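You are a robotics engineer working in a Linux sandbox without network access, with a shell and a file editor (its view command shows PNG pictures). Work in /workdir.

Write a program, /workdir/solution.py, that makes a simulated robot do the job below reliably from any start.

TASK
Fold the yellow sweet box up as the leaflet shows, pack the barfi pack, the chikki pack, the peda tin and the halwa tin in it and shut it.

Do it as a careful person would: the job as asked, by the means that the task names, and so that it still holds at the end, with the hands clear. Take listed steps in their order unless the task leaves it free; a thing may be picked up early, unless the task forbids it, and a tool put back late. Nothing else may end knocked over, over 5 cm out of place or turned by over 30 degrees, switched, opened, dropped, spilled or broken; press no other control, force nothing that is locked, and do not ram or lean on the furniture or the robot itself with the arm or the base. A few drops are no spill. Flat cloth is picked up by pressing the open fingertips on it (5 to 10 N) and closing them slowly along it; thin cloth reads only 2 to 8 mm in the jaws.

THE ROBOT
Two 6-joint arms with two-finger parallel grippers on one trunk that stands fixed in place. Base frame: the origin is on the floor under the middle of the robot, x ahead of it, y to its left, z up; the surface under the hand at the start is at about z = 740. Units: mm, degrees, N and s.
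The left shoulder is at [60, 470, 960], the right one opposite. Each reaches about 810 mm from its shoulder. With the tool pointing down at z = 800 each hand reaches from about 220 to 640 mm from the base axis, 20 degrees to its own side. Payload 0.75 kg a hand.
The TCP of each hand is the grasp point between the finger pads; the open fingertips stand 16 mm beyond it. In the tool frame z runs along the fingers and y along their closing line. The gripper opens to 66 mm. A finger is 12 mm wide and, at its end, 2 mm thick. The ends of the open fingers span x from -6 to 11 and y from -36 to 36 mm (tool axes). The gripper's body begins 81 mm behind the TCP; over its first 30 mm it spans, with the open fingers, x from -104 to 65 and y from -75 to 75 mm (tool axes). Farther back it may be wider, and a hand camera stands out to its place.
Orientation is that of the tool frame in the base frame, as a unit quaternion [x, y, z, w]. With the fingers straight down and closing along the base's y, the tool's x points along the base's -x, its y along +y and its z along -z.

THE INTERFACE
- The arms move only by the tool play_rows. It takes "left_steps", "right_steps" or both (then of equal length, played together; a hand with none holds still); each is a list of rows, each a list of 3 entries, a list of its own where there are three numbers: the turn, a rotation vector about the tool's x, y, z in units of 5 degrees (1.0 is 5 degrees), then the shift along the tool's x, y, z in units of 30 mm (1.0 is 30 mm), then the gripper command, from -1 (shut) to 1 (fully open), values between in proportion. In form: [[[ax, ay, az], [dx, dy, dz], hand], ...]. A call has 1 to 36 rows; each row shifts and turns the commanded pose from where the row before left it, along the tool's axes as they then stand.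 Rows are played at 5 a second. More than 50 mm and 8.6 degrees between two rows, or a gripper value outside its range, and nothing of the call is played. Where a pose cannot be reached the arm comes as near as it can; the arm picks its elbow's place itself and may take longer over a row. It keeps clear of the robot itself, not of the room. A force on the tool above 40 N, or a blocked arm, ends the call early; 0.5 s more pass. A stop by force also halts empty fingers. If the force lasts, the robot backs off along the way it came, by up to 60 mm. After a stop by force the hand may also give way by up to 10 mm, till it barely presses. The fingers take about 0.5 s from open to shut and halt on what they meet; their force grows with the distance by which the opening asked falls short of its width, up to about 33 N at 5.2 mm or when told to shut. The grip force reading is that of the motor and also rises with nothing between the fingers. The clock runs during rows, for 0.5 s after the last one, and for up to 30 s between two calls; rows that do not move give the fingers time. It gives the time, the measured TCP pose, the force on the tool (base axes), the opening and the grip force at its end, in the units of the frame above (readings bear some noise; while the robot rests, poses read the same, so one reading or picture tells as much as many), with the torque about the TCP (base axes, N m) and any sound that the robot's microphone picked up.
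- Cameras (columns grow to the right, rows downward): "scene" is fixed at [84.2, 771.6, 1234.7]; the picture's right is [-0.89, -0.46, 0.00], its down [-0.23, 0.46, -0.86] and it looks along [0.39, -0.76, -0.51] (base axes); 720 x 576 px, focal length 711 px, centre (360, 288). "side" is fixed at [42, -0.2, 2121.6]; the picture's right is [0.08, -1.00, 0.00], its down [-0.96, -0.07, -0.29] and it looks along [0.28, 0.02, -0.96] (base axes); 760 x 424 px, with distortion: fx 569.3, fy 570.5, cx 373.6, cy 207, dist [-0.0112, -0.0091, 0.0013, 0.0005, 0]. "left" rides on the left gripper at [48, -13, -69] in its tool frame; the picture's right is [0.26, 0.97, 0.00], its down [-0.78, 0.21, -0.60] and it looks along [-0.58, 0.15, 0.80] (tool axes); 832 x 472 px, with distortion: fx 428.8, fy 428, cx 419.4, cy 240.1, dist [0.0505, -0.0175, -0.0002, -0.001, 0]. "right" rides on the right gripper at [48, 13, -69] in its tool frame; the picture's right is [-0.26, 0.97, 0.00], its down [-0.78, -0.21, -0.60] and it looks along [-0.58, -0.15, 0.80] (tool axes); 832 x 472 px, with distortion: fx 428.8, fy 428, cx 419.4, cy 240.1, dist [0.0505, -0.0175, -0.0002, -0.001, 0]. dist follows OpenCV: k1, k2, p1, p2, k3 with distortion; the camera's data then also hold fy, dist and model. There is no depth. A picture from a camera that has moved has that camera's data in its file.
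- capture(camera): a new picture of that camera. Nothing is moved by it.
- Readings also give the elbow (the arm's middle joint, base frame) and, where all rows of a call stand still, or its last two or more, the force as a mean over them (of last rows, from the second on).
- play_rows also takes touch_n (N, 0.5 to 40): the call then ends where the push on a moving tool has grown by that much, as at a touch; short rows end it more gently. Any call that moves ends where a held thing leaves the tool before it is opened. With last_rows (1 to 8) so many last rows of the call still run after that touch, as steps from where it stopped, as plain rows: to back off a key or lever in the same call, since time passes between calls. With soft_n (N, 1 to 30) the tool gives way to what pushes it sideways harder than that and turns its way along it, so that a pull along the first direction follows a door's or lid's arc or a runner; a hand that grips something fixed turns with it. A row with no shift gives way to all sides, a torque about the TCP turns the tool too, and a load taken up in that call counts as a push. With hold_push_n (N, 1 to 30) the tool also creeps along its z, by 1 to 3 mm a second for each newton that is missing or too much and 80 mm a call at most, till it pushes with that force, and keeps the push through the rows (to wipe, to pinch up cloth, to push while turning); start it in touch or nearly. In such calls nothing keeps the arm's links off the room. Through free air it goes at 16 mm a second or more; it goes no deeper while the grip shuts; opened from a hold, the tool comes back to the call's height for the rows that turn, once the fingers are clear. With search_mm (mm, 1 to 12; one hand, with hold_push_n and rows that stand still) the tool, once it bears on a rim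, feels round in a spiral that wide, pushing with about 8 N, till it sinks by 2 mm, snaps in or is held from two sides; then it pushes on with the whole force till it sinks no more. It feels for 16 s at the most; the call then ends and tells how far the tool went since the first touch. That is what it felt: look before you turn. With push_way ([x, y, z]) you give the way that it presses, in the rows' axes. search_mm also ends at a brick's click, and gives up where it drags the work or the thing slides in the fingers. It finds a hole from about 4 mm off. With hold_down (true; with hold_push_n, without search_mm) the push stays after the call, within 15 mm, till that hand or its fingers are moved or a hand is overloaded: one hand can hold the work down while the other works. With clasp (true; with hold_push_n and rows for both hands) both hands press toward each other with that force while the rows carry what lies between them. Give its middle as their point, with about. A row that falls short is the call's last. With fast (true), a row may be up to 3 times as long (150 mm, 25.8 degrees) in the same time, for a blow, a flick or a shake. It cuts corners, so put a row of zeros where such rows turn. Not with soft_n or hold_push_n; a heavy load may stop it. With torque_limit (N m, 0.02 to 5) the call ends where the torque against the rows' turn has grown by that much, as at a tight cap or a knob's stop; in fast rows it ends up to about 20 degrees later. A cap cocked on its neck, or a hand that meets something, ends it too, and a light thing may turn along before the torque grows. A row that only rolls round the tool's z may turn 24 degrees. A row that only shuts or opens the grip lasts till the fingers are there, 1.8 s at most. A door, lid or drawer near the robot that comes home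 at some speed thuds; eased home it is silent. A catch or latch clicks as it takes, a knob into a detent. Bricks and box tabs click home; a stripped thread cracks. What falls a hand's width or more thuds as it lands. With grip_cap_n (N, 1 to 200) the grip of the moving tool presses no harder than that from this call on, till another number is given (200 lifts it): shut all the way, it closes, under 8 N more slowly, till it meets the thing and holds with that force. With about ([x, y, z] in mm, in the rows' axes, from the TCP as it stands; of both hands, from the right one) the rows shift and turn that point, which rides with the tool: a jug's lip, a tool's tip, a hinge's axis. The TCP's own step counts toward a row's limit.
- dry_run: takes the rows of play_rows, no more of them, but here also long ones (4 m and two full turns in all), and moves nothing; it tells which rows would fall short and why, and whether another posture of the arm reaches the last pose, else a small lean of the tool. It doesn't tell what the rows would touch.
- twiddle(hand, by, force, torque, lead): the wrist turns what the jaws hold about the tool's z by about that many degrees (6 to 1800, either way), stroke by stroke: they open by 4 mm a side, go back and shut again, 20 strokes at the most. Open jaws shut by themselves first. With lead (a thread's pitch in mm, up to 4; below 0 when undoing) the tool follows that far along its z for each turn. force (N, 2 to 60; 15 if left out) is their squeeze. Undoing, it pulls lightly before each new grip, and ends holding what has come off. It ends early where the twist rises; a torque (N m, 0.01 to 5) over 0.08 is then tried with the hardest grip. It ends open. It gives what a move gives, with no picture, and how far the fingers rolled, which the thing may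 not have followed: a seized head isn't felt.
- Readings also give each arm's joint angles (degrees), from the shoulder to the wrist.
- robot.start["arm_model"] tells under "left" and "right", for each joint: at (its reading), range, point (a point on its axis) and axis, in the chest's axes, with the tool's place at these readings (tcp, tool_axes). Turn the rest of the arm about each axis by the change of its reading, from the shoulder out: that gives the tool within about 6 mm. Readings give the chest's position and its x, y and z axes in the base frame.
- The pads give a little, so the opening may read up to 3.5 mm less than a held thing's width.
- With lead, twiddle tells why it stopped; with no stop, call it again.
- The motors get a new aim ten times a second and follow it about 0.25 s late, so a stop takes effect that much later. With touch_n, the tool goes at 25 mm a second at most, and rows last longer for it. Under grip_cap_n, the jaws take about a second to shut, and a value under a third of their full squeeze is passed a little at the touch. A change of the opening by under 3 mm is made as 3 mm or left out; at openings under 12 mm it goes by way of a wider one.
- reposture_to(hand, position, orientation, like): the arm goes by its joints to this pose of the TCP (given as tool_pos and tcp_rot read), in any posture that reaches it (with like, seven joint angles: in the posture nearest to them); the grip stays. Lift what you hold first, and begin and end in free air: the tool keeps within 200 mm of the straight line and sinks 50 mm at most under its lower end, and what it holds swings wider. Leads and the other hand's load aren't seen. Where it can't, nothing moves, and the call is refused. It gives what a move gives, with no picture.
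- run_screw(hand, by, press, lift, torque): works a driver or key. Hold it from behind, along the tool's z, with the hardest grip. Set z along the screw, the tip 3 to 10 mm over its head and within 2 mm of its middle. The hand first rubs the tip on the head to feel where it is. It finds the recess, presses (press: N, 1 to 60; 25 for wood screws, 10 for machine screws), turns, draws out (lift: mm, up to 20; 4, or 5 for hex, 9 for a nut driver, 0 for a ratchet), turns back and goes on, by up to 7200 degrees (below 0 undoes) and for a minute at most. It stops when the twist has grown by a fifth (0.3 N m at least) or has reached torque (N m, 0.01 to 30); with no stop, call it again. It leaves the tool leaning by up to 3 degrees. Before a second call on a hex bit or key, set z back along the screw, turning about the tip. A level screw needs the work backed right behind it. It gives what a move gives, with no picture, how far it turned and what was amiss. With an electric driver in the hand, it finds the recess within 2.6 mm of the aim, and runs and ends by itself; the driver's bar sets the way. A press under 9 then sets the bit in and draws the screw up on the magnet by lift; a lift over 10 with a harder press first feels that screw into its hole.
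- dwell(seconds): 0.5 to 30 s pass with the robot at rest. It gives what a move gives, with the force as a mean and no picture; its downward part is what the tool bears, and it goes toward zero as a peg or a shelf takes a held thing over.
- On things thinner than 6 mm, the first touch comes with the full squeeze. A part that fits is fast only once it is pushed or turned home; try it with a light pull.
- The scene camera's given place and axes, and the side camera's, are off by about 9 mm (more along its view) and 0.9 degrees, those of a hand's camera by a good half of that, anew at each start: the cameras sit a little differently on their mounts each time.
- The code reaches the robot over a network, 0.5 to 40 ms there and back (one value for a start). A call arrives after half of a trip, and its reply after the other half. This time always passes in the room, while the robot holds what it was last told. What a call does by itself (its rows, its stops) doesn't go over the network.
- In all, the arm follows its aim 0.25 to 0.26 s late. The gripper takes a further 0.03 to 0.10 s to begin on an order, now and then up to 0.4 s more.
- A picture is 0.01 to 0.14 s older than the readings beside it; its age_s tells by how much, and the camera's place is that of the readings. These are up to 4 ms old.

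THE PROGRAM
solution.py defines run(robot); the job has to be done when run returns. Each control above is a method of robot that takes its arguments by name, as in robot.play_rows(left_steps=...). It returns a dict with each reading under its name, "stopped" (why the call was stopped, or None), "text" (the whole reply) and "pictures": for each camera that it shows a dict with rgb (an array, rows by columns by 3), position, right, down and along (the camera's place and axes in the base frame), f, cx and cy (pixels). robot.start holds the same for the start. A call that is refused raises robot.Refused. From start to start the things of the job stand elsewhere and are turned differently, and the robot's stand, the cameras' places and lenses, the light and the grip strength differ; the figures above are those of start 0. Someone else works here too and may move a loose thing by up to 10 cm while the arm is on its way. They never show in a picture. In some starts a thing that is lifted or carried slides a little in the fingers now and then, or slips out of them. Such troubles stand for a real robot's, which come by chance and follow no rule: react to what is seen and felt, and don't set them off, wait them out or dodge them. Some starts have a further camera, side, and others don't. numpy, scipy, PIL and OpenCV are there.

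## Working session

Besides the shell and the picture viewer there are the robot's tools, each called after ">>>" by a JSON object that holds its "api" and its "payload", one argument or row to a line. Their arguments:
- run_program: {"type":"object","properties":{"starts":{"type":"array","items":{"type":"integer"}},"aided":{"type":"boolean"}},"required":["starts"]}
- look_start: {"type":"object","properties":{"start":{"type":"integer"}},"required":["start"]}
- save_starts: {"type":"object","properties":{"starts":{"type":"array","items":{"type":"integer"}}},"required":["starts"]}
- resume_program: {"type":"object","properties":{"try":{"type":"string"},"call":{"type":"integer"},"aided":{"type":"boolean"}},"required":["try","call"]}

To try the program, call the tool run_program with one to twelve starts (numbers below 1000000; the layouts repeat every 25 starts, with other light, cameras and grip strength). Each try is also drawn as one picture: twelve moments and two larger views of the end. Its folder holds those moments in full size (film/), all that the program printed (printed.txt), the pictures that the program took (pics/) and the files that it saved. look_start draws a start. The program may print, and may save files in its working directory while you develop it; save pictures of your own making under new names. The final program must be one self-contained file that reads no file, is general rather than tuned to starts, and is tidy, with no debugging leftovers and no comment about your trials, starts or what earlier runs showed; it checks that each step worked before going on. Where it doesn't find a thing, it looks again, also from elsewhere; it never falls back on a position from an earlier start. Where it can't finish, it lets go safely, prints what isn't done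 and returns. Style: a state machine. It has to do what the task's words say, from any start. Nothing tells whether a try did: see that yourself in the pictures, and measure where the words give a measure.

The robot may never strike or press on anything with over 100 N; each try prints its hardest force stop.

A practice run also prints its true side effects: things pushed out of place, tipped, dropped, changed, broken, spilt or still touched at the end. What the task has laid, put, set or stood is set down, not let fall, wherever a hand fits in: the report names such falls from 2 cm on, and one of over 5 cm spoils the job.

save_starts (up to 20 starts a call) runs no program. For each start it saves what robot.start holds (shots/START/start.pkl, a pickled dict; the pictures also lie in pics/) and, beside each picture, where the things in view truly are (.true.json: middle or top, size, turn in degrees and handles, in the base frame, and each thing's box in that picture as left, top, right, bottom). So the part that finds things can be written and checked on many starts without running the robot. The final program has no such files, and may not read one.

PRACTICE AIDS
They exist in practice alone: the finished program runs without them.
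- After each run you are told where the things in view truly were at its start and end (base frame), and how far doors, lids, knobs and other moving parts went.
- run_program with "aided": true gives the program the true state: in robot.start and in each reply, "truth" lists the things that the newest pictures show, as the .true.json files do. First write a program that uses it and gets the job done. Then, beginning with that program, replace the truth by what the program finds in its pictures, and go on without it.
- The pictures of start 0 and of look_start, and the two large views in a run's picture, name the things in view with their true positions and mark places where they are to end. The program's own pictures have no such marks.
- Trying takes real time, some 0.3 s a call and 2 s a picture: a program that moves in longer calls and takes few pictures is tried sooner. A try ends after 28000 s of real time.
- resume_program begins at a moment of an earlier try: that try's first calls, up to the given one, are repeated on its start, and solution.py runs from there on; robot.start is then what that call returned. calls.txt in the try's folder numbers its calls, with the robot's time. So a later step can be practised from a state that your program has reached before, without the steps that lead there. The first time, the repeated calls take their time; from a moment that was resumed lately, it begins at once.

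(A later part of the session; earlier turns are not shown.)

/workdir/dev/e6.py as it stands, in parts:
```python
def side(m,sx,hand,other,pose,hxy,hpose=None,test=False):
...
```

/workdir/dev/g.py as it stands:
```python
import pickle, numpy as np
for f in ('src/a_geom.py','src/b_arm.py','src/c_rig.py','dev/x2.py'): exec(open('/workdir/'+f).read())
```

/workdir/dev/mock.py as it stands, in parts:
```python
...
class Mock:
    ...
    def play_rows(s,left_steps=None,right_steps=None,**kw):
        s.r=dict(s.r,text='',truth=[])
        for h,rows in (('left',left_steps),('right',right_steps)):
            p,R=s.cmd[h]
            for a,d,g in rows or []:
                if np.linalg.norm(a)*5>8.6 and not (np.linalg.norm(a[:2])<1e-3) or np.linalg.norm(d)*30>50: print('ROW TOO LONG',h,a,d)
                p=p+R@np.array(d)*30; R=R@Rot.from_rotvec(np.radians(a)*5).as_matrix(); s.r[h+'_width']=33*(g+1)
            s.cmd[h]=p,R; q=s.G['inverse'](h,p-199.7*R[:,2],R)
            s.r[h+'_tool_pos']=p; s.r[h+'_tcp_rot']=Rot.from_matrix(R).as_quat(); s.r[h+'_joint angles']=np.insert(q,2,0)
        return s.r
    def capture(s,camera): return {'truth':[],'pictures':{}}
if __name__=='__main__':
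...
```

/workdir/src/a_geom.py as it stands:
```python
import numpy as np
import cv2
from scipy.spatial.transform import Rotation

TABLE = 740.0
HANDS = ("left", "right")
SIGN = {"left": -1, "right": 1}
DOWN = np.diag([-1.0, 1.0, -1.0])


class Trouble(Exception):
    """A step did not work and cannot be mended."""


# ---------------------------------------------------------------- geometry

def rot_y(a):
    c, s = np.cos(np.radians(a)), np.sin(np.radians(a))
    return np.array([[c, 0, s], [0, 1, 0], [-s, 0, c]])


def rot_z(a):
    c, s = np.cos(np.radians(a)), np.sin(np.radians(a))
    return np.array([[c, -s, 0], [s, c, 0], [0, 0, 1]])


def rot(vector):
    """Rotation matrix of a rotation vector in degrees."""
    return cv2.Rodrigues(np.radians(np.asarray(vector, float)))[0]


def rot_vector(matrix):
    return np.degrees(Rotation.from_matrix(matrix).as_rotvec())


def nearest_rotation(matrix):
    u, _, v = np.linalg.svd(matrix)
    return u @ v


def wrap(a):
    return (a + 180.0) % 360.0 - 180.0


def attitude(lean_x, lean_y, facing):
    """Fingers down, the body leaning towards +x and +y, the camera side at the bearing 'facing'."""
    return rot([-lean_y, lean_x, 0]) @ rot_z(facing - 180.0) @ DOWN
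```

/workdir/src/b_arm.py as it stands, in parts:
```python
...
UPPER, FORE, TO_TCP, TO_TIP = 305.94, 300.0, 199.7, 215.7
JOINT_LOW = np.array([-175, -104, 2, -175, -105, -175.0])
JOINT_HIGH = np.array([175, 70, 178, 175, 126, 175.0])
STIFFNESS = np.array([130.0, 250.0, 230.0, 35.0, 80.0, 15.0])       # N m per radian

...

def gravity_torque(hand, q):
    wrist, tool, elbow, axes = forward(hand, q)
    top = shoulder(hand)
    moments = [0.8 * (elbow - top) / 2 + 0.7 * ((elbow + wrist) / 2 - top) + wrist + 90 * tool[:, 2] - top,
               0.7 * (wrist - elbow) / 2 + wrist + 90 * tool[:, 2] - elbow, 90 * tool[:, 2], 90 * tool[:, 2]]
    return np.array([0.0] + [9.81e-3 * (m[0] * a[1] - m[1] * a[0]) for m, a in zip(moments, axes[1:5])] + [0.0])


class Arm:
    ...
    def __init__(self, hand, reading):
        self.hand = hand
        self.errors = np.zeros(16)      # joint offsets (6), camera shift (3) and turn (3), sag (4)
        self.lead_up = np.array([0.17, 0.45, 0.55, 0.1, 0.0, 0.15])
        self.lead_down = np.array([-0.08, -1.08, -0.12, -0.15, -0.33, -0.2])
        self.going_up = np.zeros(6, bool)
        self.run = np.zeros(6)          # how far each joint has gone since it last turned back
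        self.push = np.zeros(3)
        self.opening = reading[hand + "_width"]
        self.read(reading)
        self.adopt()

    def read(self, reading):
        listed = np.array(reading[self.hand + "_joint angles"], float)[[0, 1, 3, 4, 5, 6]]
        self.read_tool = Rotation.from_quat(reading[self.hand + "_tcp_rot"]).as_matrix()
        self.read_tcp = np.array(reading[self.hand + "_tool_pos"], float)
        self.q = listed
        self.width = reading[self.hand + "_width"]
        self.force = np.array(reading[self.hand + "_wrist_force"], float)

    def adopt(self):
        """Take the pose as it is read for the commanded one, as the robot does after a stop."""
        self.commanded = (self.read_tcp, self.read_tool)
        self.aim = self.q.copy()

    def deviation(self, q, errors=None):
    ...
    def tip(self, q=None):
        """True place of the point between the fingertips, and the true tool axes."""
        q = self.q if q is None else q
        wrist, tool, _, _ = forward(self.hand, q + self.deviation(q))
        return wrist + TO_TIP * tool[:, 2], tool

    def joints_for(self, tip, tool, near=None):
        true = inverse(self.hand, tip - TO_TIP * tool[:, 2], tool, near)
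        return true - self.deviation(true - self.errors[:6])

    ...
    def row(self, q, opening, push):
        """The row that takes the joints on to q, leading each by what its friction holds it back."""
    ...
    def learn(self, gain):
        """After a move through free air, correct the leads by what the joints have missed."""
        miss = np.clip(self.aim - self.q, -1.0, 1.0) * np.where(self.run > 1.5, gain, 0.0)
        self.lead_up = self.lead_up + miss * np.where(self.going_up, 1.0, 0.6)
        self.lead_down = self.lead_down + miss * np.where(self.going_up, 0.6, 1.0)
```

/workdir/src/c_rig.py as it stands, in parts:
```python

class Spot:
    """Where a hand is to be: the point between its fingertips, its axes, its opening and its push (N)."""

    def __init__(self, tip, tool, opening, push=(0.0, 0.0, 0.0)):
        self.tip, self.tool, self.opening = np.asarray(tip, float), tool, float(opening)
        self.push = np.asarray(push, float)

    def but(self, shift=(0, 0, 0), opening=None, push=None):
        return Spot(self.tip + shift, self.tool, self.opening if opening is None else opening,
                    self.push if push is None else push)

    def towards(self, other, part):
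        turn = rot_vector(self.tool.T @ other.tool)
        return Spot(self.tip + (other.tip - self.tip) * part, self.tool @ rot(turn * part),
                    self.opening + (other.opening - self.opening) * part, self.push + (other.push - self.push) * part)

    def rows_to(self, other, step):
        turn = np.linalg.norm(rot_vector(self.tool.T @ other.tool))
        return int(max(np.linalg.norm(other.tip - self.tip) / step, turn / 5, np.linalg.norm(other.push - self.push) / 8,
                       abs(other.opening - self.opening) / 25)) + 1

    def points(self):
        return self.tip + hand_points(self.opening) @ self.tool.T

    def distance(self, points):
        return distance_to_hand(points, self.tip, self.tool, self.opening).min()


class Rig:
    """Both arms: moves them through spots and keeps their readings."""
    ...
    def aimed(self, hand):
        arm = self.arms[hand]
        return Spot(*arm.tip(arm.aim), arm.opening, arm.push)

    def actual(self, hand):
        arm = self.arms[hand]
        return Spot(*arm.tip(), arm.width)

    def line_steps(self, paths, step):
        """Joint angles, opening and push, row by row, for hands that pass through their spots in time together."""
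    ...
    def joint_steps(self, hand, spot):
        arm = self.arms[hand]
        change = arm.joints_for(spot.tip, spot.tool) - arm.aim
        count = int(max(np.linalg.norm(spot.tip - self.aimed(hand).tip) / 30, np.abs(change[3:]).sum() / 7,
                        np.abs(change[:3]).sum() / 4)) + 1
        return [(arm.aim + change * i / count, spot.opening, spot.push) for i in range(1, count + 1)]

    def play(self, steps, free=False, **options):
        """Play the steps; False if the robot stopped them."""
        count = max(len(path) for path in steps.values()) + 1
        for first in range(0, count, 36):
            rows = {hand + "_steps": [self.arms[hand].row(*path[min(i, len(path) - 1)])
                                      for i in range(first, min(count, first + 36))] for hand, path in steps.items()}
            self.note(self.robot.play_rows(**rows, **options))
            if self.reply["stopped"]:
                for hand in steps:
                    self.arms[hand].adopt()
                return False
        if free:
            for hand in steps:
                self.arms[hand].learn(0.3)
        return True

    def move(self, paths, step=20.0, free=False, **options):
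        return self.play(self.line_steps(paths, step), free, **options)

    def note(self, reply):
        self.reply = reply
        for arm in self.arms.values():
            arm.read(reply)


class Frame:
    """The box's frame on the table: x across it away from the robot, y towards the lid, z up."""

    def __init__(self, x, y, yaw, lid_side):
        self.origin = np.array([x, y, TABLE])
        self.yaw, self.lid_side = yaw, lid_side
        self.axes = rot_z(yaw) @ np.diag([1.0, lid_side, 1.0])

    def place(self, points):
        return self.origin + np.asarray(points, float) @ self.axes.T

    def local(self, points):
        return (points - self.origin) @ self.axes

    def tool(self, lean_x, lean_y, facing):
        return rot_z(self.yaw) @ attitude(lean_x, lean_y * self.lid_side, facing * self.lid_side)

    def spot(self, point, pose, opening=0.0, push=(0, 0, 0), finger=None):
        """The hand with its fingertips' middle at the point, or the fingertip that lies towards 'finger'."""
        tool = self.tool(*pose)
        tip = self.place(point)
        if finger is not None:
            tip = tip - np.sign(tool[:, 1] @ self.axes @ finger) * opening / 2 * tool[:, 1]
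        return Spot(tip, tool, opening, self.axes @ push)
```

```bash
cd /workdir; cut -c1-150 $(ls -d runs/* | tail -1)/printed.txt | head -20
```

```text
   STOP stopped in row 3 (left hand): the force on the tool passed its limit at 40 N (the readings are from after the stop); the commanded pose is now
lift (np.float64(12.279354601401108), (0, -10), 270)
11 grip f1 [-6.4  0.5] f2 [54.7 -2. ] g7 r err [2.2 0.5 0.1] F [ 6  4 29] w61 box [2 0 2] y6 t0 
12 top f1 [-9.4  2.3] f2 [22.2 28.9] g0 r err [-4.6  0.5 -4.8] F [ 5  4 13] w41 box [ 0 -1  1] y5 t0 rs=5
   box [-2 -1  1] y5 t0 
17 grip f1 [-7.8  0.4] f2 [55.  -2.1] g6 r err [ 1.7  0.5 -0.2] F [ 3  4 26] w63 box [ 2 -1  1] y5 t0 
18 top f1 [-10.4   3.1] f2 [30.1 37.7] g6 r err [-1.2 -1.9 -0.1] F [ 6  2 14] w53 box [-2 -2  1] y3 t0 rs=54
   box [-6 -1  2] y2 t0 rs=24
lift (20.0, (0, 0), 270)
24 grip f1 [-8.1 -0.3] f2 [53.2 -3.7] g9 r err [-0.6 -2.3 -0.4] F [ 1  2 29] w61 box [-1  0  2] y2 t0 
25 top f1 [-6.7  0.7] f2 [33.3 35.5] g10 r err [-2.3 -4.  -1.5] F [-10  -7  30] w53 box [-1  0  1] y2 t0 ls=49
   box [-33   1 115] y1 t60 ls=21
  !call 27 hands 4 table 118 margin 41 x 205
  !call 30 hands 39 table 41 margin 22 x 148
  !call 31 hands 44 table 41 margin 11 x 150
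   >> ["right hand out of reach, approached as far as the arm can: row 2 (row 2: the arm would meet the robot's body; short by 18.0 mm and 0.0 degrees
  !call 32 hands 39 table 41 margin 10 x 157
   >> ["right hand out of reach, approached as far as the arm can: row 1 (row 1: the arm would meet the robot's body; short by 11.0 mm and 0.0 degrees
32 down f1 [-4.7 51.7] f2 [60.6 42.6] g0 r err [ -7.8 -13.1  40.6] F [-3 -4  3] w66 box [ 39 -14   1] y-1 t0 
  !call 33 hands 34 table 41 margin 10 x 161
```

```bash
cd /workdir; ls runs/030_start4 runs/030_start4/film runs/030_start4/pics | head -60; sed -n 22,30p runs/030_start4/calls.txt | cut -c1-200
```

```text
runs/030_start4:
calls.txt
ears.pkl
film
film.png
joints.pkl
pics
printed.txt
sides.pkl
solution.py

runs/030_start4/film:
00_0s.png
01_21s.png
02_40s.png
03_53s.png
04_73s.png
05_97s.png
06_131s.png
07_147s.png
08_172s.png
09_206s.png
10_233s.png
11_249s.png

runs/030_start4/pics:
000_left.json
000_left.png
000_right.json
000_right.png
000_scene.json
000_scene.png
000_side.json
000_side.png
012_scene.json
012_scene.png
019_scene.json
019_scene.png
029_scene.json
029_scene.png
070_scene.json
070_scene.png
086_scene.json
086_scene.png
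104_scene.json
104_scene.png
119_scene.json
119_scene.png
128_scene.json
128_scene.png
22 53.4 s capture
23 55.4 s play_rows
24 56.3 s play_rows
25 59.2 s play_rows
26 62.8 s play_rows
27 67.4 s play_rows
28 69.0 s play_rows
29 70.7 s play_rows
30 73.2 s play_rows
```

View /workdir/runs/030_start4/film.png

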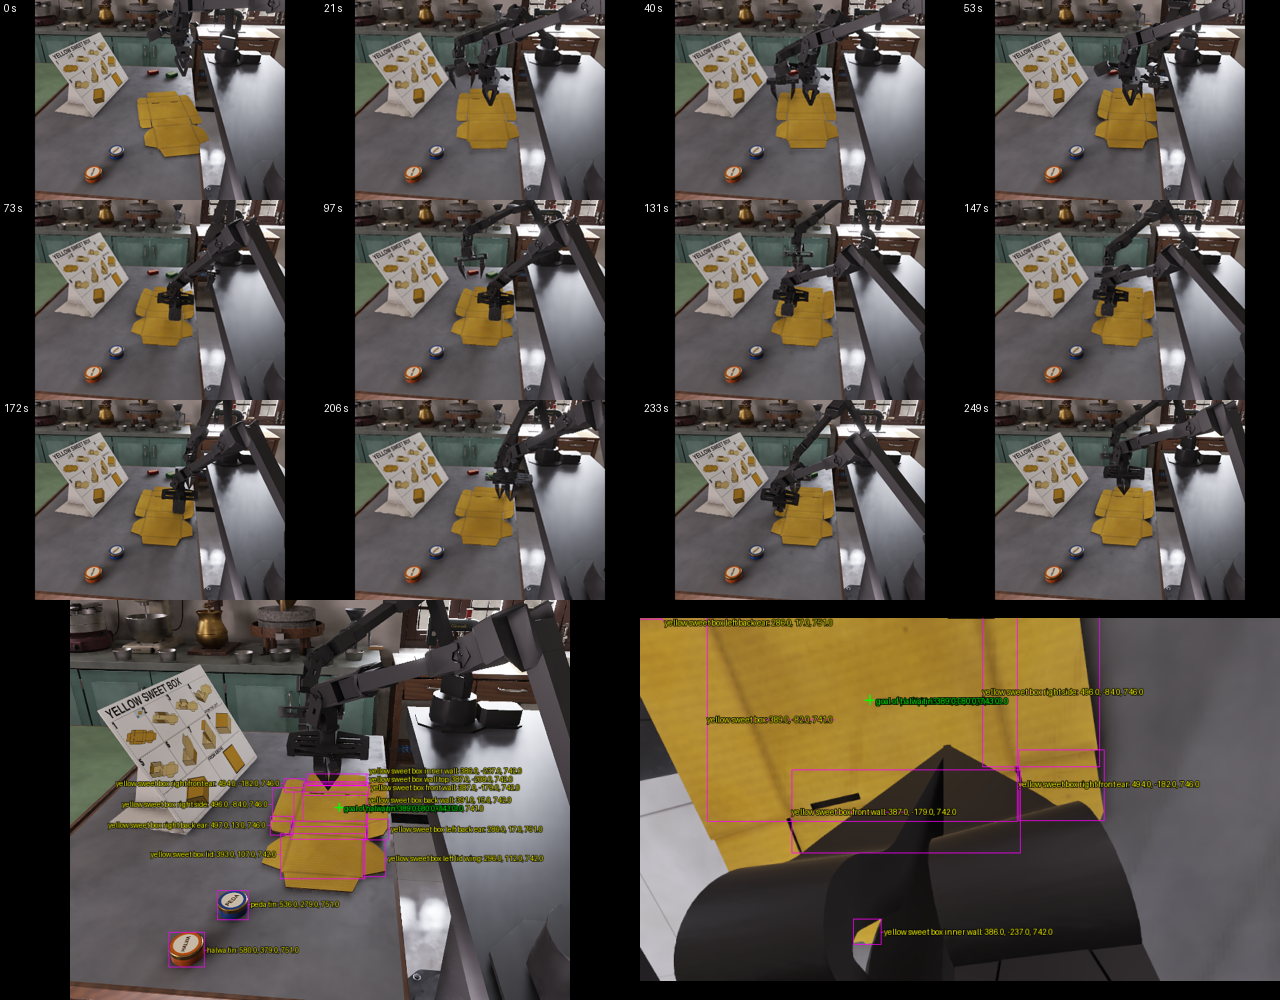

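```bash
cd /workdir; python3 - <<'EOF'
s=open('src/a_geom.py').read()
s=s.replace('''DOWN = np.diag([-1.0, 1.0, -1.0])
''','''DOWN = np.diag([-1.0, 1.0, -1.0])
UP = np.array([0.0, 0.0, 1.0])
BENCH = 172.0           # the hands keep ahead of this x, clear of the robot's own stand
''').replace('''    """A step did not work and cannot be mended."""
''','''    """The job cannot go on."""


class Stopped(Exception):
    """The robot broke off a move."""
''')
s=s.replace('''def nearest_rotation(matrix):
    u, _, v = np.linalg.svd(matrix)
    return u @ v


''','''def cos(a):
    return np.cos(np.radians(a))


def sin(a):
    return np.sin(np.radians(a))


''')
s=s.replace("    c, s = np.cos(np.radians(a)), np.sin(np.radians(a))\n","    c, s = cos(a), sin(a)\n")
open('src/a_geom.py','w').write(s)
s=open('src/b_arm.py').read()
s=s.replace('''JOINT_LOW = np.array([-175, -104, 2, -175, -105, -175.0])
JOINT_HIGH = np.array([175, 70, 178, 175, 126, 175.0])
''','')
s=s.replace('''def gravity_torque(''','''def joint_room(q):
    """How far the joints are from their ends, from the stretched arm and from the straight wrist."""
    return min(2 * (68 - q[1]), q[2] - 28, 168 - abs(q[3]), 1.5 * (q[4] - 10), 1.5 * (120 - q[4]), 1.5 * (170 - abs(q[5])))


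def gravity_torque(''')
s=s.replace("        self.opening = reading[hand + \"_width\"]\n","        self.opening = reading[hand + \"_width\"]\n        self.lost = False               # the robot has changed the commanded pose by itself\n")
s=s.replace("""        self.force = np.array(reading[self.hand + "_wrist_force"], float)
""","""        self.squeeze = reading[self.hand + "_gripper_force"]
        self.force = np.array(reading[self.hand + "_wrist_force"], float)
""").replace("        self.aim = self.q.copy()\n","        self.aim, self.push = self.q.copy(), np.zeros(3)\n").replace("        self.push = np.zeros(3)\n        self.opening","        self.opening")
open('src/b_arm.py','w').write(s.rstrip()+"\n")
s=open('src/c_rig.py').read()
old=s[s.index("    def play(self"):s.index("class Frame")]
new='''    def play(self, steps, free=False, **options):
        count = max(len(path) for path in steps.values()) + 1
        for first in range(0, count, 36):
            rows = {hand + "_steps": [self.arms[hand].row(*path[min(i, len(path) - 1)])
                                      for i in range(first, min(count, first + 36))] for hand, path in steps.items()}
            self.note(self.robot.play_rows(**rows, **options))
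            if self.reply["stopped"] or "out of reach" in self.reply["text"]:
                for arm in self.arms.values():
                    arm.adopt()
                    arm.lost = True
                raise Stopped(self.reply["stopped"] or "a pose was out of reach")
        for hand in steps:
            if free and not self.arms[hand].lost:
                self.arms[hand].learn(0.3)

    def move(self, paths, step=20.0, free=False, **options):
        self.play(self.line_steps(paths, step), free, **options)

    def go(self, hand, *spots, **options):
        self.move({hand: spots}, **options)

    def rise(self, hand, height):
        """Stop pushing, then go straight up until the fingertips are that high above the table."""
        spot = self.aimed(hand).but(push=(0, 0, 0))
        if spot.tip[2] < TABLE + height - 5:
            self.go(hand, spot, spot.but(UP * (TABLE + height - spot.tip[2])))

    def travel(self, spots):
        """Through free air, joint by joint."""
        self.play({hand: self.joint_steps(hand, spot) for hand, spot in spots.items()}, free=True)
        for hand in spots:
            arm = self.arms[hand]
            if arm.lost:
                tcp, tool = arm.commanded
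                self.note(self.robot.reposture_to(hand=hand, position=tcp.tolist(),
                                                  orientation=Rotation.from_matrix(tool).as_quat().tolist()))
                arm.lost = False

    def room(self, hand, spots, others=()):
        """The least that the spots leave to the joints' ends, the table, the stand and the other hand."""
        arm, least = self.arms[hand], np.inf
        for spot in spots:
            points = spot.points()
            least = min(least, joint_room(arm.joints_for(spot.tip, spot.tool)), points[48:, 2].min() - TABLE - 8,
                        points[:, 0].min() - BENCH, *(spot.distance(other) - 5 for other in others))
        return least

    def choose(self, hand, spots_for, choices, others=None):
        """The earliest of the choices whose spots leave ample room, else the one that leaves most."""
        others = [self.aimed(other(hand)).points()] if others is None else others
        best = (-np.inf, None)
        for choice in choices:
            room = self.room(hand, spots_for(choice), others)
            if room > best[0]:
                best = (room, choice)
            if room > 12:
                break
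        return best[1]

    def wait(self, seconds):
        self.note(self.robot.dwell(seconds=seconds))

    def note(self, reply):
        self.reply = reply
        for arm in self.arms.values():
            arm.read(reply)


'''
s=s.replace(old,new).replace("\n\n\nclass Spot","\n\ndef other(hand):\n    return HANDS[1 - HANDS.index(hand)]\n\n\nclass Spot")
s=s.replace("for other in others))","for body in others))").replace("spot.distance(other) - 5","spot.distance(body) - 5")
s=s.replace("def towards(self, other, part)","def towards(self, end, part)").replace("def rows_to(self, other, step)","def rows_to(self, end, step)").replace("other.t","end.t").replace("other.o","end.o").replace("other.p","end.p")
old=s[s.index("    def spot(self, point, pose"):]
s=s.replace(old,'''    def spot(self, point, pose, opening=0.0, push=(0, 0, 0)):
        return Spot(self.place(point), self.tool(*pose), opening, self.axes @ push)
''')
open('src/c_rig.py','w').write(s)
EOF
cat > src/f_hands.py <<'EOF'


# ---------------------------------------------------------------- handwork

class Crease:
    """A crease that lies on the table, and the hand's spots for turning the flap beyond it."""

    def __init__(self, frame, point, out, length):
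        self.frame, self.length = frame, length
        self.point, self.out = np.array([*point, 0.0]), np.array([*out, 0.0])
        self.slant, self.facing = 0, 0

    def poses(self, slants):
        """Slants along the crease, with either facing that closes the fingers across it."""
        return [(slant, facing) for slant in slants for facing in ((270, 90) if self.out[0] else (180, 0))]

    def posed(self, pose):
        self.slant, self.facing = pose
        return self

    def tool(self, lean):
        frame = self.frame
        slant = (0, self.slant) if self.out[0] else (self.slant, 0)
        return rot(frame.axes @ np.cross(UP, self.out) * frame.lid_side * lean) @ frame.tool(*slant, self.facing)

    def along(self, angle):
        return cos(angle) * self.out + sin(angle) * UP

    def pinch(self, turn, span, opening, height, force=0.0):
        """The inner fingertip on the card short of the crease, the outer one 'span' from it, turned up about it."""
        inner = self.point - (62 - self.length) * self.out + height * UP
        return Spot(self.frame.place(inner + span / 2 * self.along(turn)), self.tool(-turn), opening, (0, 0, -force))

    def behind(self, angle, radius, lean, opening=66.0, press=0.0, drive=0.0, deeper=0.0):
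        """The outer fingertip behind the flap at that angle, pressing towards the crease and driving it on."""
        frame, tool = self.frame, self.tool(lean)
        radial, normal = self.along(angle), self.along(angle + 90)
        finger = frame.place(self.point + 1.5 * UP + radius * radial - 1.5 * normal) + deeper * tool[:, 2]
        across = tool[:, 1] * np.sign(tool[:, 1] @ frame.axes @ self.out)
        return Spot(finger - opening / 2 * across, tool, opening, frame.axes @ (drive * normal - press * radial))


class Hands:
    """What the two hands do to the box. 'front' is the hand on the front wall's side, 'back' the other."""

    def __init__(self, rig, frame):
        self.rig, self.frame = rig, frame
        self.front, self.back = ("right", "left") if frame.lid_side > 0 else ("left", "right")

    def end(self, hand):
        return 1 if hand == self.back else -1

    def approach(self, hand, spot, height=85.0):
        """Over the box to above the spot, and down to it."""
        rig = self.rig
        rig.rise(hand, height)
        rig.travel({hand: spot.but(UP * max(0.0, TABLE + height - spot.tip[2]), push=(0, 0, 0))})
        if spot.tip[2] < TABLE + height:
            rig.go(hand, spot, free=True)

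    def park(self, hand):
        end = self.end(hand)
        self.approach(hand, Spot((390, end * self.frame.lid_side * 210, TABLE + 130), DOWN, self.rig.arms[hand].opening))

    def hold(self, hand, x, y, force=17.0, leans=(28, 34, 22, 40)):
        """Press the card down on the table with the shut fingers, leaning out of the other hand's way."""
        rig, end = self.rig, self.end(hand)
        poses = [(0, end * lean, facing) for lean in leans for facing in (180 + 90 * end, 180 - 90 * end)]
        pose = rig.choose(hand, lambda pose: [self.frame.spot((x, y, z), pose) for z in (3, 85)], poses, [])
        self.approach(hand, self.frame.spot((x, y, 13), pose))
        rig.go(hand, self.frame.spot((x, y, 3), pose), self.frame.spot((x, y, 3), pose, push=(0, 0, -force)), step=5)

    def drag(self, goal):
        """Slide the flat blank to the goal with the fingertips of both hands."""
        rig, start = self.rig, self.frame
        holds = {self.back: ((0, 150), (0, 12, 90)), self.front: ((0, -60), (0, -15, 270))}

        def spots(frame, hand, height, push=(0, 0, 0)):
            return frame.spot((*holds[hand][0], height), holds[hand][1]).but(push=push)

        rig.travel({hand: spots(start, hand, 60) for hand in HANDS})
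        rig.move({hand: [spots(start, hand, 13)] for hand in HANDS}, free=True)
        rig.move({hand: [spots(start, hand, 3), spots(start, hand, 3, -9 * UP)] for hand in HANDS}, 5)
        paths = {}
        for hand in HANDS:
            height = rig.actual(hand).tip[2] - TABLE
            way = spots(goal, hand, 0).tip - spots(start, hand, 0).tip
            push = 3.5 * way / max(np.linalg.norm(way), 1.0) - 5 * UP
            paths[hand] = [spots(start, hand, height, push), spots(goal, hand, height, push)]
        rig.move(paths, 8)
        rig.move({hand: [rig.actual(hand).but(UP * z, opening=0) for z in (0, 15, 70)] for hand in HANDS}, 15)

    def prise(self, hand, crease):
        """Raise a flat flap: pinch its edge against the card beside the crease and turn the hand."""
        rig, arm = self.rig, self.rig.arms[hand]
        inside, tilt, top, force = 62 - crease.length, 3.0, 45.0, 21.0
        crease.posed(rig.choose(hand, lambda pose: [crease.posed(pose).pinch(turn, 66, 66, 3) for turn in (-6, 20, top)],
                                crease.poses((0, -5, 5, -10, 10, -15, 15, -20, 20))))
        self.approach(hand, crease.pinch(-tilt, 66, 66, 14))
        rig.go(hand, crease.pinch(-tilt, 66, 66, 3), crease.pinch(-tilt, 66, 66, 3, force), step=5)
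        height = rig.actual(hand).tip[2] - TABLE + 2.2
        rig.go(hand, crease.pinch(-tilt, 66, 44, height, force), grip_cap_n=10)
        steps, q = [], arm.aim
        for turn in np.r_[1.5, 4.5, np.arange(9.5, top + tilt, 7)] - tilt:
            span = inside * cos(turn) + np.sqrt(crease.length ** 2 - (inside * sin(turn)) ** 2)
            spot = crease.pinch(turn, span + 4 * max(0, 1 - (turn + tilt) / 15), 44, height, force)
            q = arm.joints_for(spot.tip, spot.tool, q)
            steps.append((q, spot.opening, spot.push))
        rig.play({hand: steps})
        rig.go(hand, crease.pinch(turn, 66, 66, height, 5), crease.pinch(turn, 66, 66, height + 12),
               crease.pinch(turn / 2, 66, 66, height + 35), crease.pinch(0, 66, 66, height + 70), grip_cap_n=200)

    def push_up(self, hand, crease, angle, slants, radius):
        """Get a finger behind a flap that stands at that angle, and push it upright."""
        rig, length = self.rig, crease.length
        depth = min(length * sin(angle) - 1, 22)
        crease.posed(rig.choose(hand, lambda pose: [crease.posed(pose).behind(angle, length + 8, 8, deeper=depth),
                                                    crease.behind(90, radius, 5, 40), crease.behind(135, radius, 15, 40)],
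                                crease.poses(slants)))
        self.approach(hand, crease.behind(angle, length + 9, 8, deeper=depth - 7))
        rig.go(hand, crease.behind(angle, length + 8, 8, deeper=depth).but(push=-2 * UP), step=8)
        rig.go(hand, crease.behind(angle, length, 8, press=6, deeper=depth),
               crease.behind(angle + 10, length, 8, press=6, drive=2, deeper=depth),
               crease.behind(max(40, angle + 12), length, 8, press=6, drive=4, deeper=depth + 2),
               crease.behind(max(55, angle + 14), length, 8, press=3, drive=4, deeper=depth + 4),
               crease.behind(max(70, angle + 16), radius, 5, 50, drive=4), step=8)

    def fold(self, hand, crease, angle, to, slants, seconds=8):
        """Push a flap over to the angle 'to' and keep it there, so that the crease sets."""
        rig, radius = self.rig, crease.length - 14
        self.push_up(hand, crease, angle, slants, radius)
        rig.go(hand, *[crease.behind(a, radius, 5 if a < 130 else 15, 40 if a < 150 else 20, drive=4)
                       for a in (*range(95, to, 20), to)], step=8)
        rig.wait(seconds)
        away = crease.behind(0.5 * to, radius + 8, 5)
        rig.go(hand, *[crease.behind(a, radius + 2, 5, 40) for a in range(to - 25, 100, -25)],
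               crease.behind(0.5 * to + 15, radius + 4, 5), away, away.but(45 * UP), step=12)

    def fold_ear(self, side, end):
        """Brace the side from within, sweep its ear round and pinch it flat against the side."""
        rig = self.rig
        hand = self.back if end > 0 else self.front

        def spot(pose, x, y, opening, z=26):
            return self.frame.spot((side * (x + opening / 2), end * y, z), pose, opening)

        self.hold(other(hand), side * 60, -end * 45, 16)
        poses = [(lean_x, end * lean_y, facing) for lean_y in (10, 16, 22, 28, 34) for lean_x in (0, -side * 8) for facing in (270, 90)]
        pose = rig.choose(hand, lambda pose: [spot(pose, 108, 110, 0), spot(pose, 42, 60, 64), spot(pose, 77, 36, 12)], poses)
        self.approach(hand, spot(pose, 108, 110, 0))
        rig.go(hand, spot(pose, 80, 112, 24), spot(pose, 58, 102, 48), spot(pose, 44, 82, 62), spot(pose, 42, 60, 64),
               spot(pose, 46, 38, 58), spot(pose, 66, 36, 32), spot(pose, 77, 36, 12), step=8)
        rig.go(hand, spot(pose, 52, 42, 56), spot(pose, 44, 50, 64), spot(pose, 44, 50, 64, 90), step=10)

    def roll(self):
        """Push the inner wall over the ears with one finger, and pinch it home against the other."""
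        rig, hand = self.rig, self.front

        def spot(pose, y, z, lean, opening, push=(0, 0, 0)):
            middle = (0, y - opening / 2 * cos(lean), z - opening / 2 * sin(lean))
            return self.frame.spot(middle, (pose[0], -lean, pose[1]), opening, push)

        def path(pose):
            return [spot(pose, -160, 58, 22, 48), spot(pose, -105, 72, 22, 48, (0, 2, 0)),
                    spot(pose, -72, 88, 22, 48, (0, 4, 0)), spot(pose, -50, 84, 22, 48, (0, 4, -2)),
                    spot(pose, -36, 70, 22, 48, (0, 3, -4)), spot(pose, -31, 57, 22, 46, (0, 0, -4)),
                    spot(pose, -33, 42, 14, 41, (0, 0, -4)), spot(pose, -42, 29, 6, 32, (0, 0, -3)),
                    spot(pose, -54, 22, 0, 20), spot(pose, -63, 21, 0, 10)]

        pose = rig.choose(hand, path, [(slant, facing) for slant in (0, 8, -8) for facing in (180, 0)])
        spots = path(pose)
        self.approach(hand, spots[0], 110)
        for k in (3, 6, 8, 10):
            rig.go(hand, *spots[k - (2 if k in (3, 8, 10) else 3):k], step=7)
            rig.tell('roll %d' % k, hand)
        rig.go(hand, spots[-1].but(opening=0), grip_cap_n=25)
        rig.tell('pinch', hand)
        rig.go(hand, spots[-1].but(opening=40), spots[-1].but(70 * UP, 40), grip_cap_n=200)
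        rig.tell('off', hand)
EOF
cat > dev/x3.py <<'EOF'


import pickle, sys, os
np.set_printoptions(precision=1, suppress=True, linewidth=200)
CAL={4:{'left':[-1.05,-0.74,0.38,3.42,-1.08,-1.04,8.62,5.92,-3.16,-0.62,-0.27,-0.02,0.05,0.14,-0.31,-0.44],'right':[0.06,1.54,-1.31,-1.58,0.94,-3.14,4.66,3.91,-8.03,0.04,-0.38,-0.09,-0.07,0.14,-0.44,0.05]}}
L,R='left','right'
def mock(): return 'MOCK' in globals()
class D(Rig):
    def __init__(s,robot):
        Rig.__init__(s,robot); s.T={}; s.was={}; s.n=0; s.note(robot.start); s.n=0; s.H=None
        for h in HANDS: s.arms[h].errors=np.array(CAL[4][h])
        f=None
        if 'RESUME' in globals():
            st=pickle.load(open(RESUME,'rb'))
            for h in HANDS: s.arms[h].__dict__.update(st[0][h])
            s.T=dict(st[1]) if mock() else dict(st[1],**s.T); s.n=st[2]
        s.H=Hands(s,s.true_frame())
    def true_frame(s):
        b=s.T['box']; return Frame(b['centre'][0],b['centre'][1],b['yaw'],1)
    def save(s,name):
        pickle.dump(({h:a.__dict__ for h,a in s.arms.items()},s.T,s.n),open(name+'.pkl','wb')); print('saved',name,'after call',s.n)
    def take(s,r):
        s.n+=1
        for t in r.get('truth',[]): s.T[t['name'].replace('yellow sweet box','').strip() or 'box']=t
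    def note(s,r):
        Rig.note(s,r); s.take(r)
        extra=[l for l in r.get('text','').split('\n') if l and not l.startswith(('left_','right_','time_s','chest','truth','left joints','right joints'))]
        if extra and s.n>1: print(s.n,'>>',[e[:150] for e in extra])
    def look(s,*cams):
        for c in cams or ('scene',): s.take(s.robot.capture(camera=c))
        if not mock(): s.H.frame=s.true_frame()
    def now(s,n,d=15): return s.T.get(n,{'now':d})['now'] if not mock() else d
    def play(s,steps,free=False,**o):
        d=zmin=mg=xmin=1e9
        for i in range(max(len(p) for p in steps.values())):
            T={}
            for h,a in s.arms.items():
                q,op,_=steps[h][min(i,len(steps[h])-1)] if h in steps else (a.aim,a.opening,0)
                T[h]=Spot(*a.tip(q),op); mg=min(mg,joint_room(q))
            for h,g in (HANDS,HANDS[::-1]):
                X=T[h].points(); d=min(d,T[g].distance(X)); zmin=min(zmin,X[48:,2].min()-TABLE); xmin=min(xmin,X[:,0].min())
        if d<8 or zmin<8 or mg<0 or xmin<172: print('  !call %d hands %.0f table %.0f margin %.0f x %.0f'%(s.n+1,d,zmin,mg,xmin),sys._getframe(2).f_code.co_name,sys._getframe(3).f_code.co_name)
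        Rig.play(s,steps,free and not mock(),**o)
        if mock():
            for h in steps: s.arms[h].q=s.arms[h].aim.copy()
    def tell(s,tag,*hands):
        A=s.H.frame.axes
        t=' '.join('%s e%s F%s w%.0f g%.0f'%(h[0],((s.actual(h).tip-s.aimed(h).tip)@A).round().astype(int),(s.arms[h].force@A).round().astype(int),s.arms[h].width,s.arms[h].squeeze) for h in hands)
        b=s.T['box']; ab=lambda n:''.join(w[0] for w in n.split())+('id' if n=='lid' else ''); ch=[]
        for n,x in s.T.items():
            if 'now' in x and abs(x['now']-s.was.get(n,0))>1.5: s.was[n]=x['now']; ch.append('%s=%.0f'%(ab(n),x['now']))
        print(s.n,tag,t,f"box{s.H.frame.local(np.array(b['centre'])).round().astype(int)} y{b['yaw']:.0f} t{b['tilt']}",*ch)
    def prise(s,h,name,*a):
        for k in range(4):
            s.H.prise(h,Crease(s.H.frame,*a)); s.look(); s.tell('prised')
            if sum(s.now(n) for n in name.split(','))>12: break
EOF
cat > dev/mk.sh <<'EOF'
#!/bin/sh
cd /workdir && cat src/a_geom.py src/b_arm.py src/c_rig.py src/f_hands.py dev/x3.py $(for f in $1; do echo dev/$f.py; done) > solution.py && python3 dev/mock.py ${2:-4} | grep -E '!|ROW|best|pick'
exit 0
EOF
sed -i "s/    def capture(s,camera)/    def dwell(s,seconds): return s.r\n    def capture(s,camera)/; s/s.r=dict(s.r,text='',truth=\[\])/s.r=dict(s.r,text='',truth=[],stopped=None)/" dev/mock.py
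cat > dev/e12.py <<'EOF'
def run(robot):
    m=D(robot); H=m.H
    goal=Frame(388,-70,0,1); H.drag(goal); H.frame=goal; m.tell('dragged'); H.park(L); m.look()
    m.prise(R,'right side',(81.6,-45),(1,0),51); m.prise(R,'left side',(-81.6,-45),(-1,0),51)
    H.park(R); H.hold(L,0,45)
    for sx,name in ((-1,'left side'),(1,'right side')):
        H.fold(R,Crease(H.frame,(sx*81.6,-25),(sx,0),51),m.now(name),135,(-10,-15,-20,-25)); m.tell(name,R)
    m.save('sides')
    for sx,sy in ((1,-1),(-1,-1),(-1,1),(1,1)):
        if sx==sy*-1: H.park(L); H.park(R); m.look()
        H.fold_ear(sx,sy); m.tell('ear')
    H.park(L); H.park(R); m.look(); m.save('ears')
    m.prise(R,'inner wall,wall top',(0,-125.5),(0,-1),51.5)
    H.hold(L,0,55,leans=(34,28))
    a=(m.now('wall top')+m.now('inner wall',5))/2+m.now('front wall',0)
    c=Crease(H.frame,(0,-71.6),(0,-1),104); H.push_up(R,c,a,(0,8,-8),45); m.tell('up',R)
    m.go(R,c.behind(92,42,5,50,drive=5),step=8); m.wait(5); m.tell('90',R)
    m.go(R,c.behind(60,60,8),c.behind(45,90,8),c.behind(45,90,8).but(55*UP),step=12); m.tell('rest',R); m.save('front')
    H.roll(); H.park(R); H.park(L); m.look(); m.tell('end'); m.save('rolled')
EOF
dev/mk.sh "e12"
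```

```text
Traceback (most recent call last):
  File "/workdir/dev/mock.py", line 25, in <module>
    os.chdir('/tmp'); G={}; exec(open('/workdir/solution.py').read(),G); G['MOCK']=True; G['run'](Mock(int(sys.argv[1]),G))
                                                                                         ~~~~~~~~^^^^^^^^^^^^^^^^^^^^^^^^^^
  File "<string>", line 614, in run
  File "<string>", line 609, in prise
  File "<string>", line 472, in prise
  File "<string>", line 338, in choose
NameError: name 'other' is not defined. Did you mean: 'others'?
```

```bash
cd /workdir; ls; ls dev src; wc -l src/*.py dev/x3.py dev/e12.py dev/mock.py; cat dev/mk.sh
```

```text
dev
pics
runs
shots
solution.py
src
start0
v
dev:
base0.py
cam0.py
e1.py
e10.py
e11.py
e12.py
e2.py
e3.py
e4.py
e5.py
e6.py
e7.py
e8.py
e9.py
fit0.py
g.py
jfit.py
k0.py
kin.py
mk.sh
mock.py
mont.py
p1.py
p2.py
truth.py
x2.py
x3.py
x_motion.py

src:
a_geom.py
b_arm.py
c_rig.py
f_hands.py
   57 src/a_geom.py
  163 src/b_arm.py
  155 src/c_rig.py
  179 src/f_hands.py
   56 dev/x3.py
   19 dev/e12.py
   25 dev/mock.py
  654 total
#!/bin/sh
cd /workdir && cat src/a_geom.py src/b_arm.py src/c_rig.py src/f_hands.py dev/x3.py $(for f in $1; do echo dev/$f.py; done) > solution.py && python3 dev/mock.py ${2:-4} | grep -E '!|ROW|best|pick'
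exit 0
```

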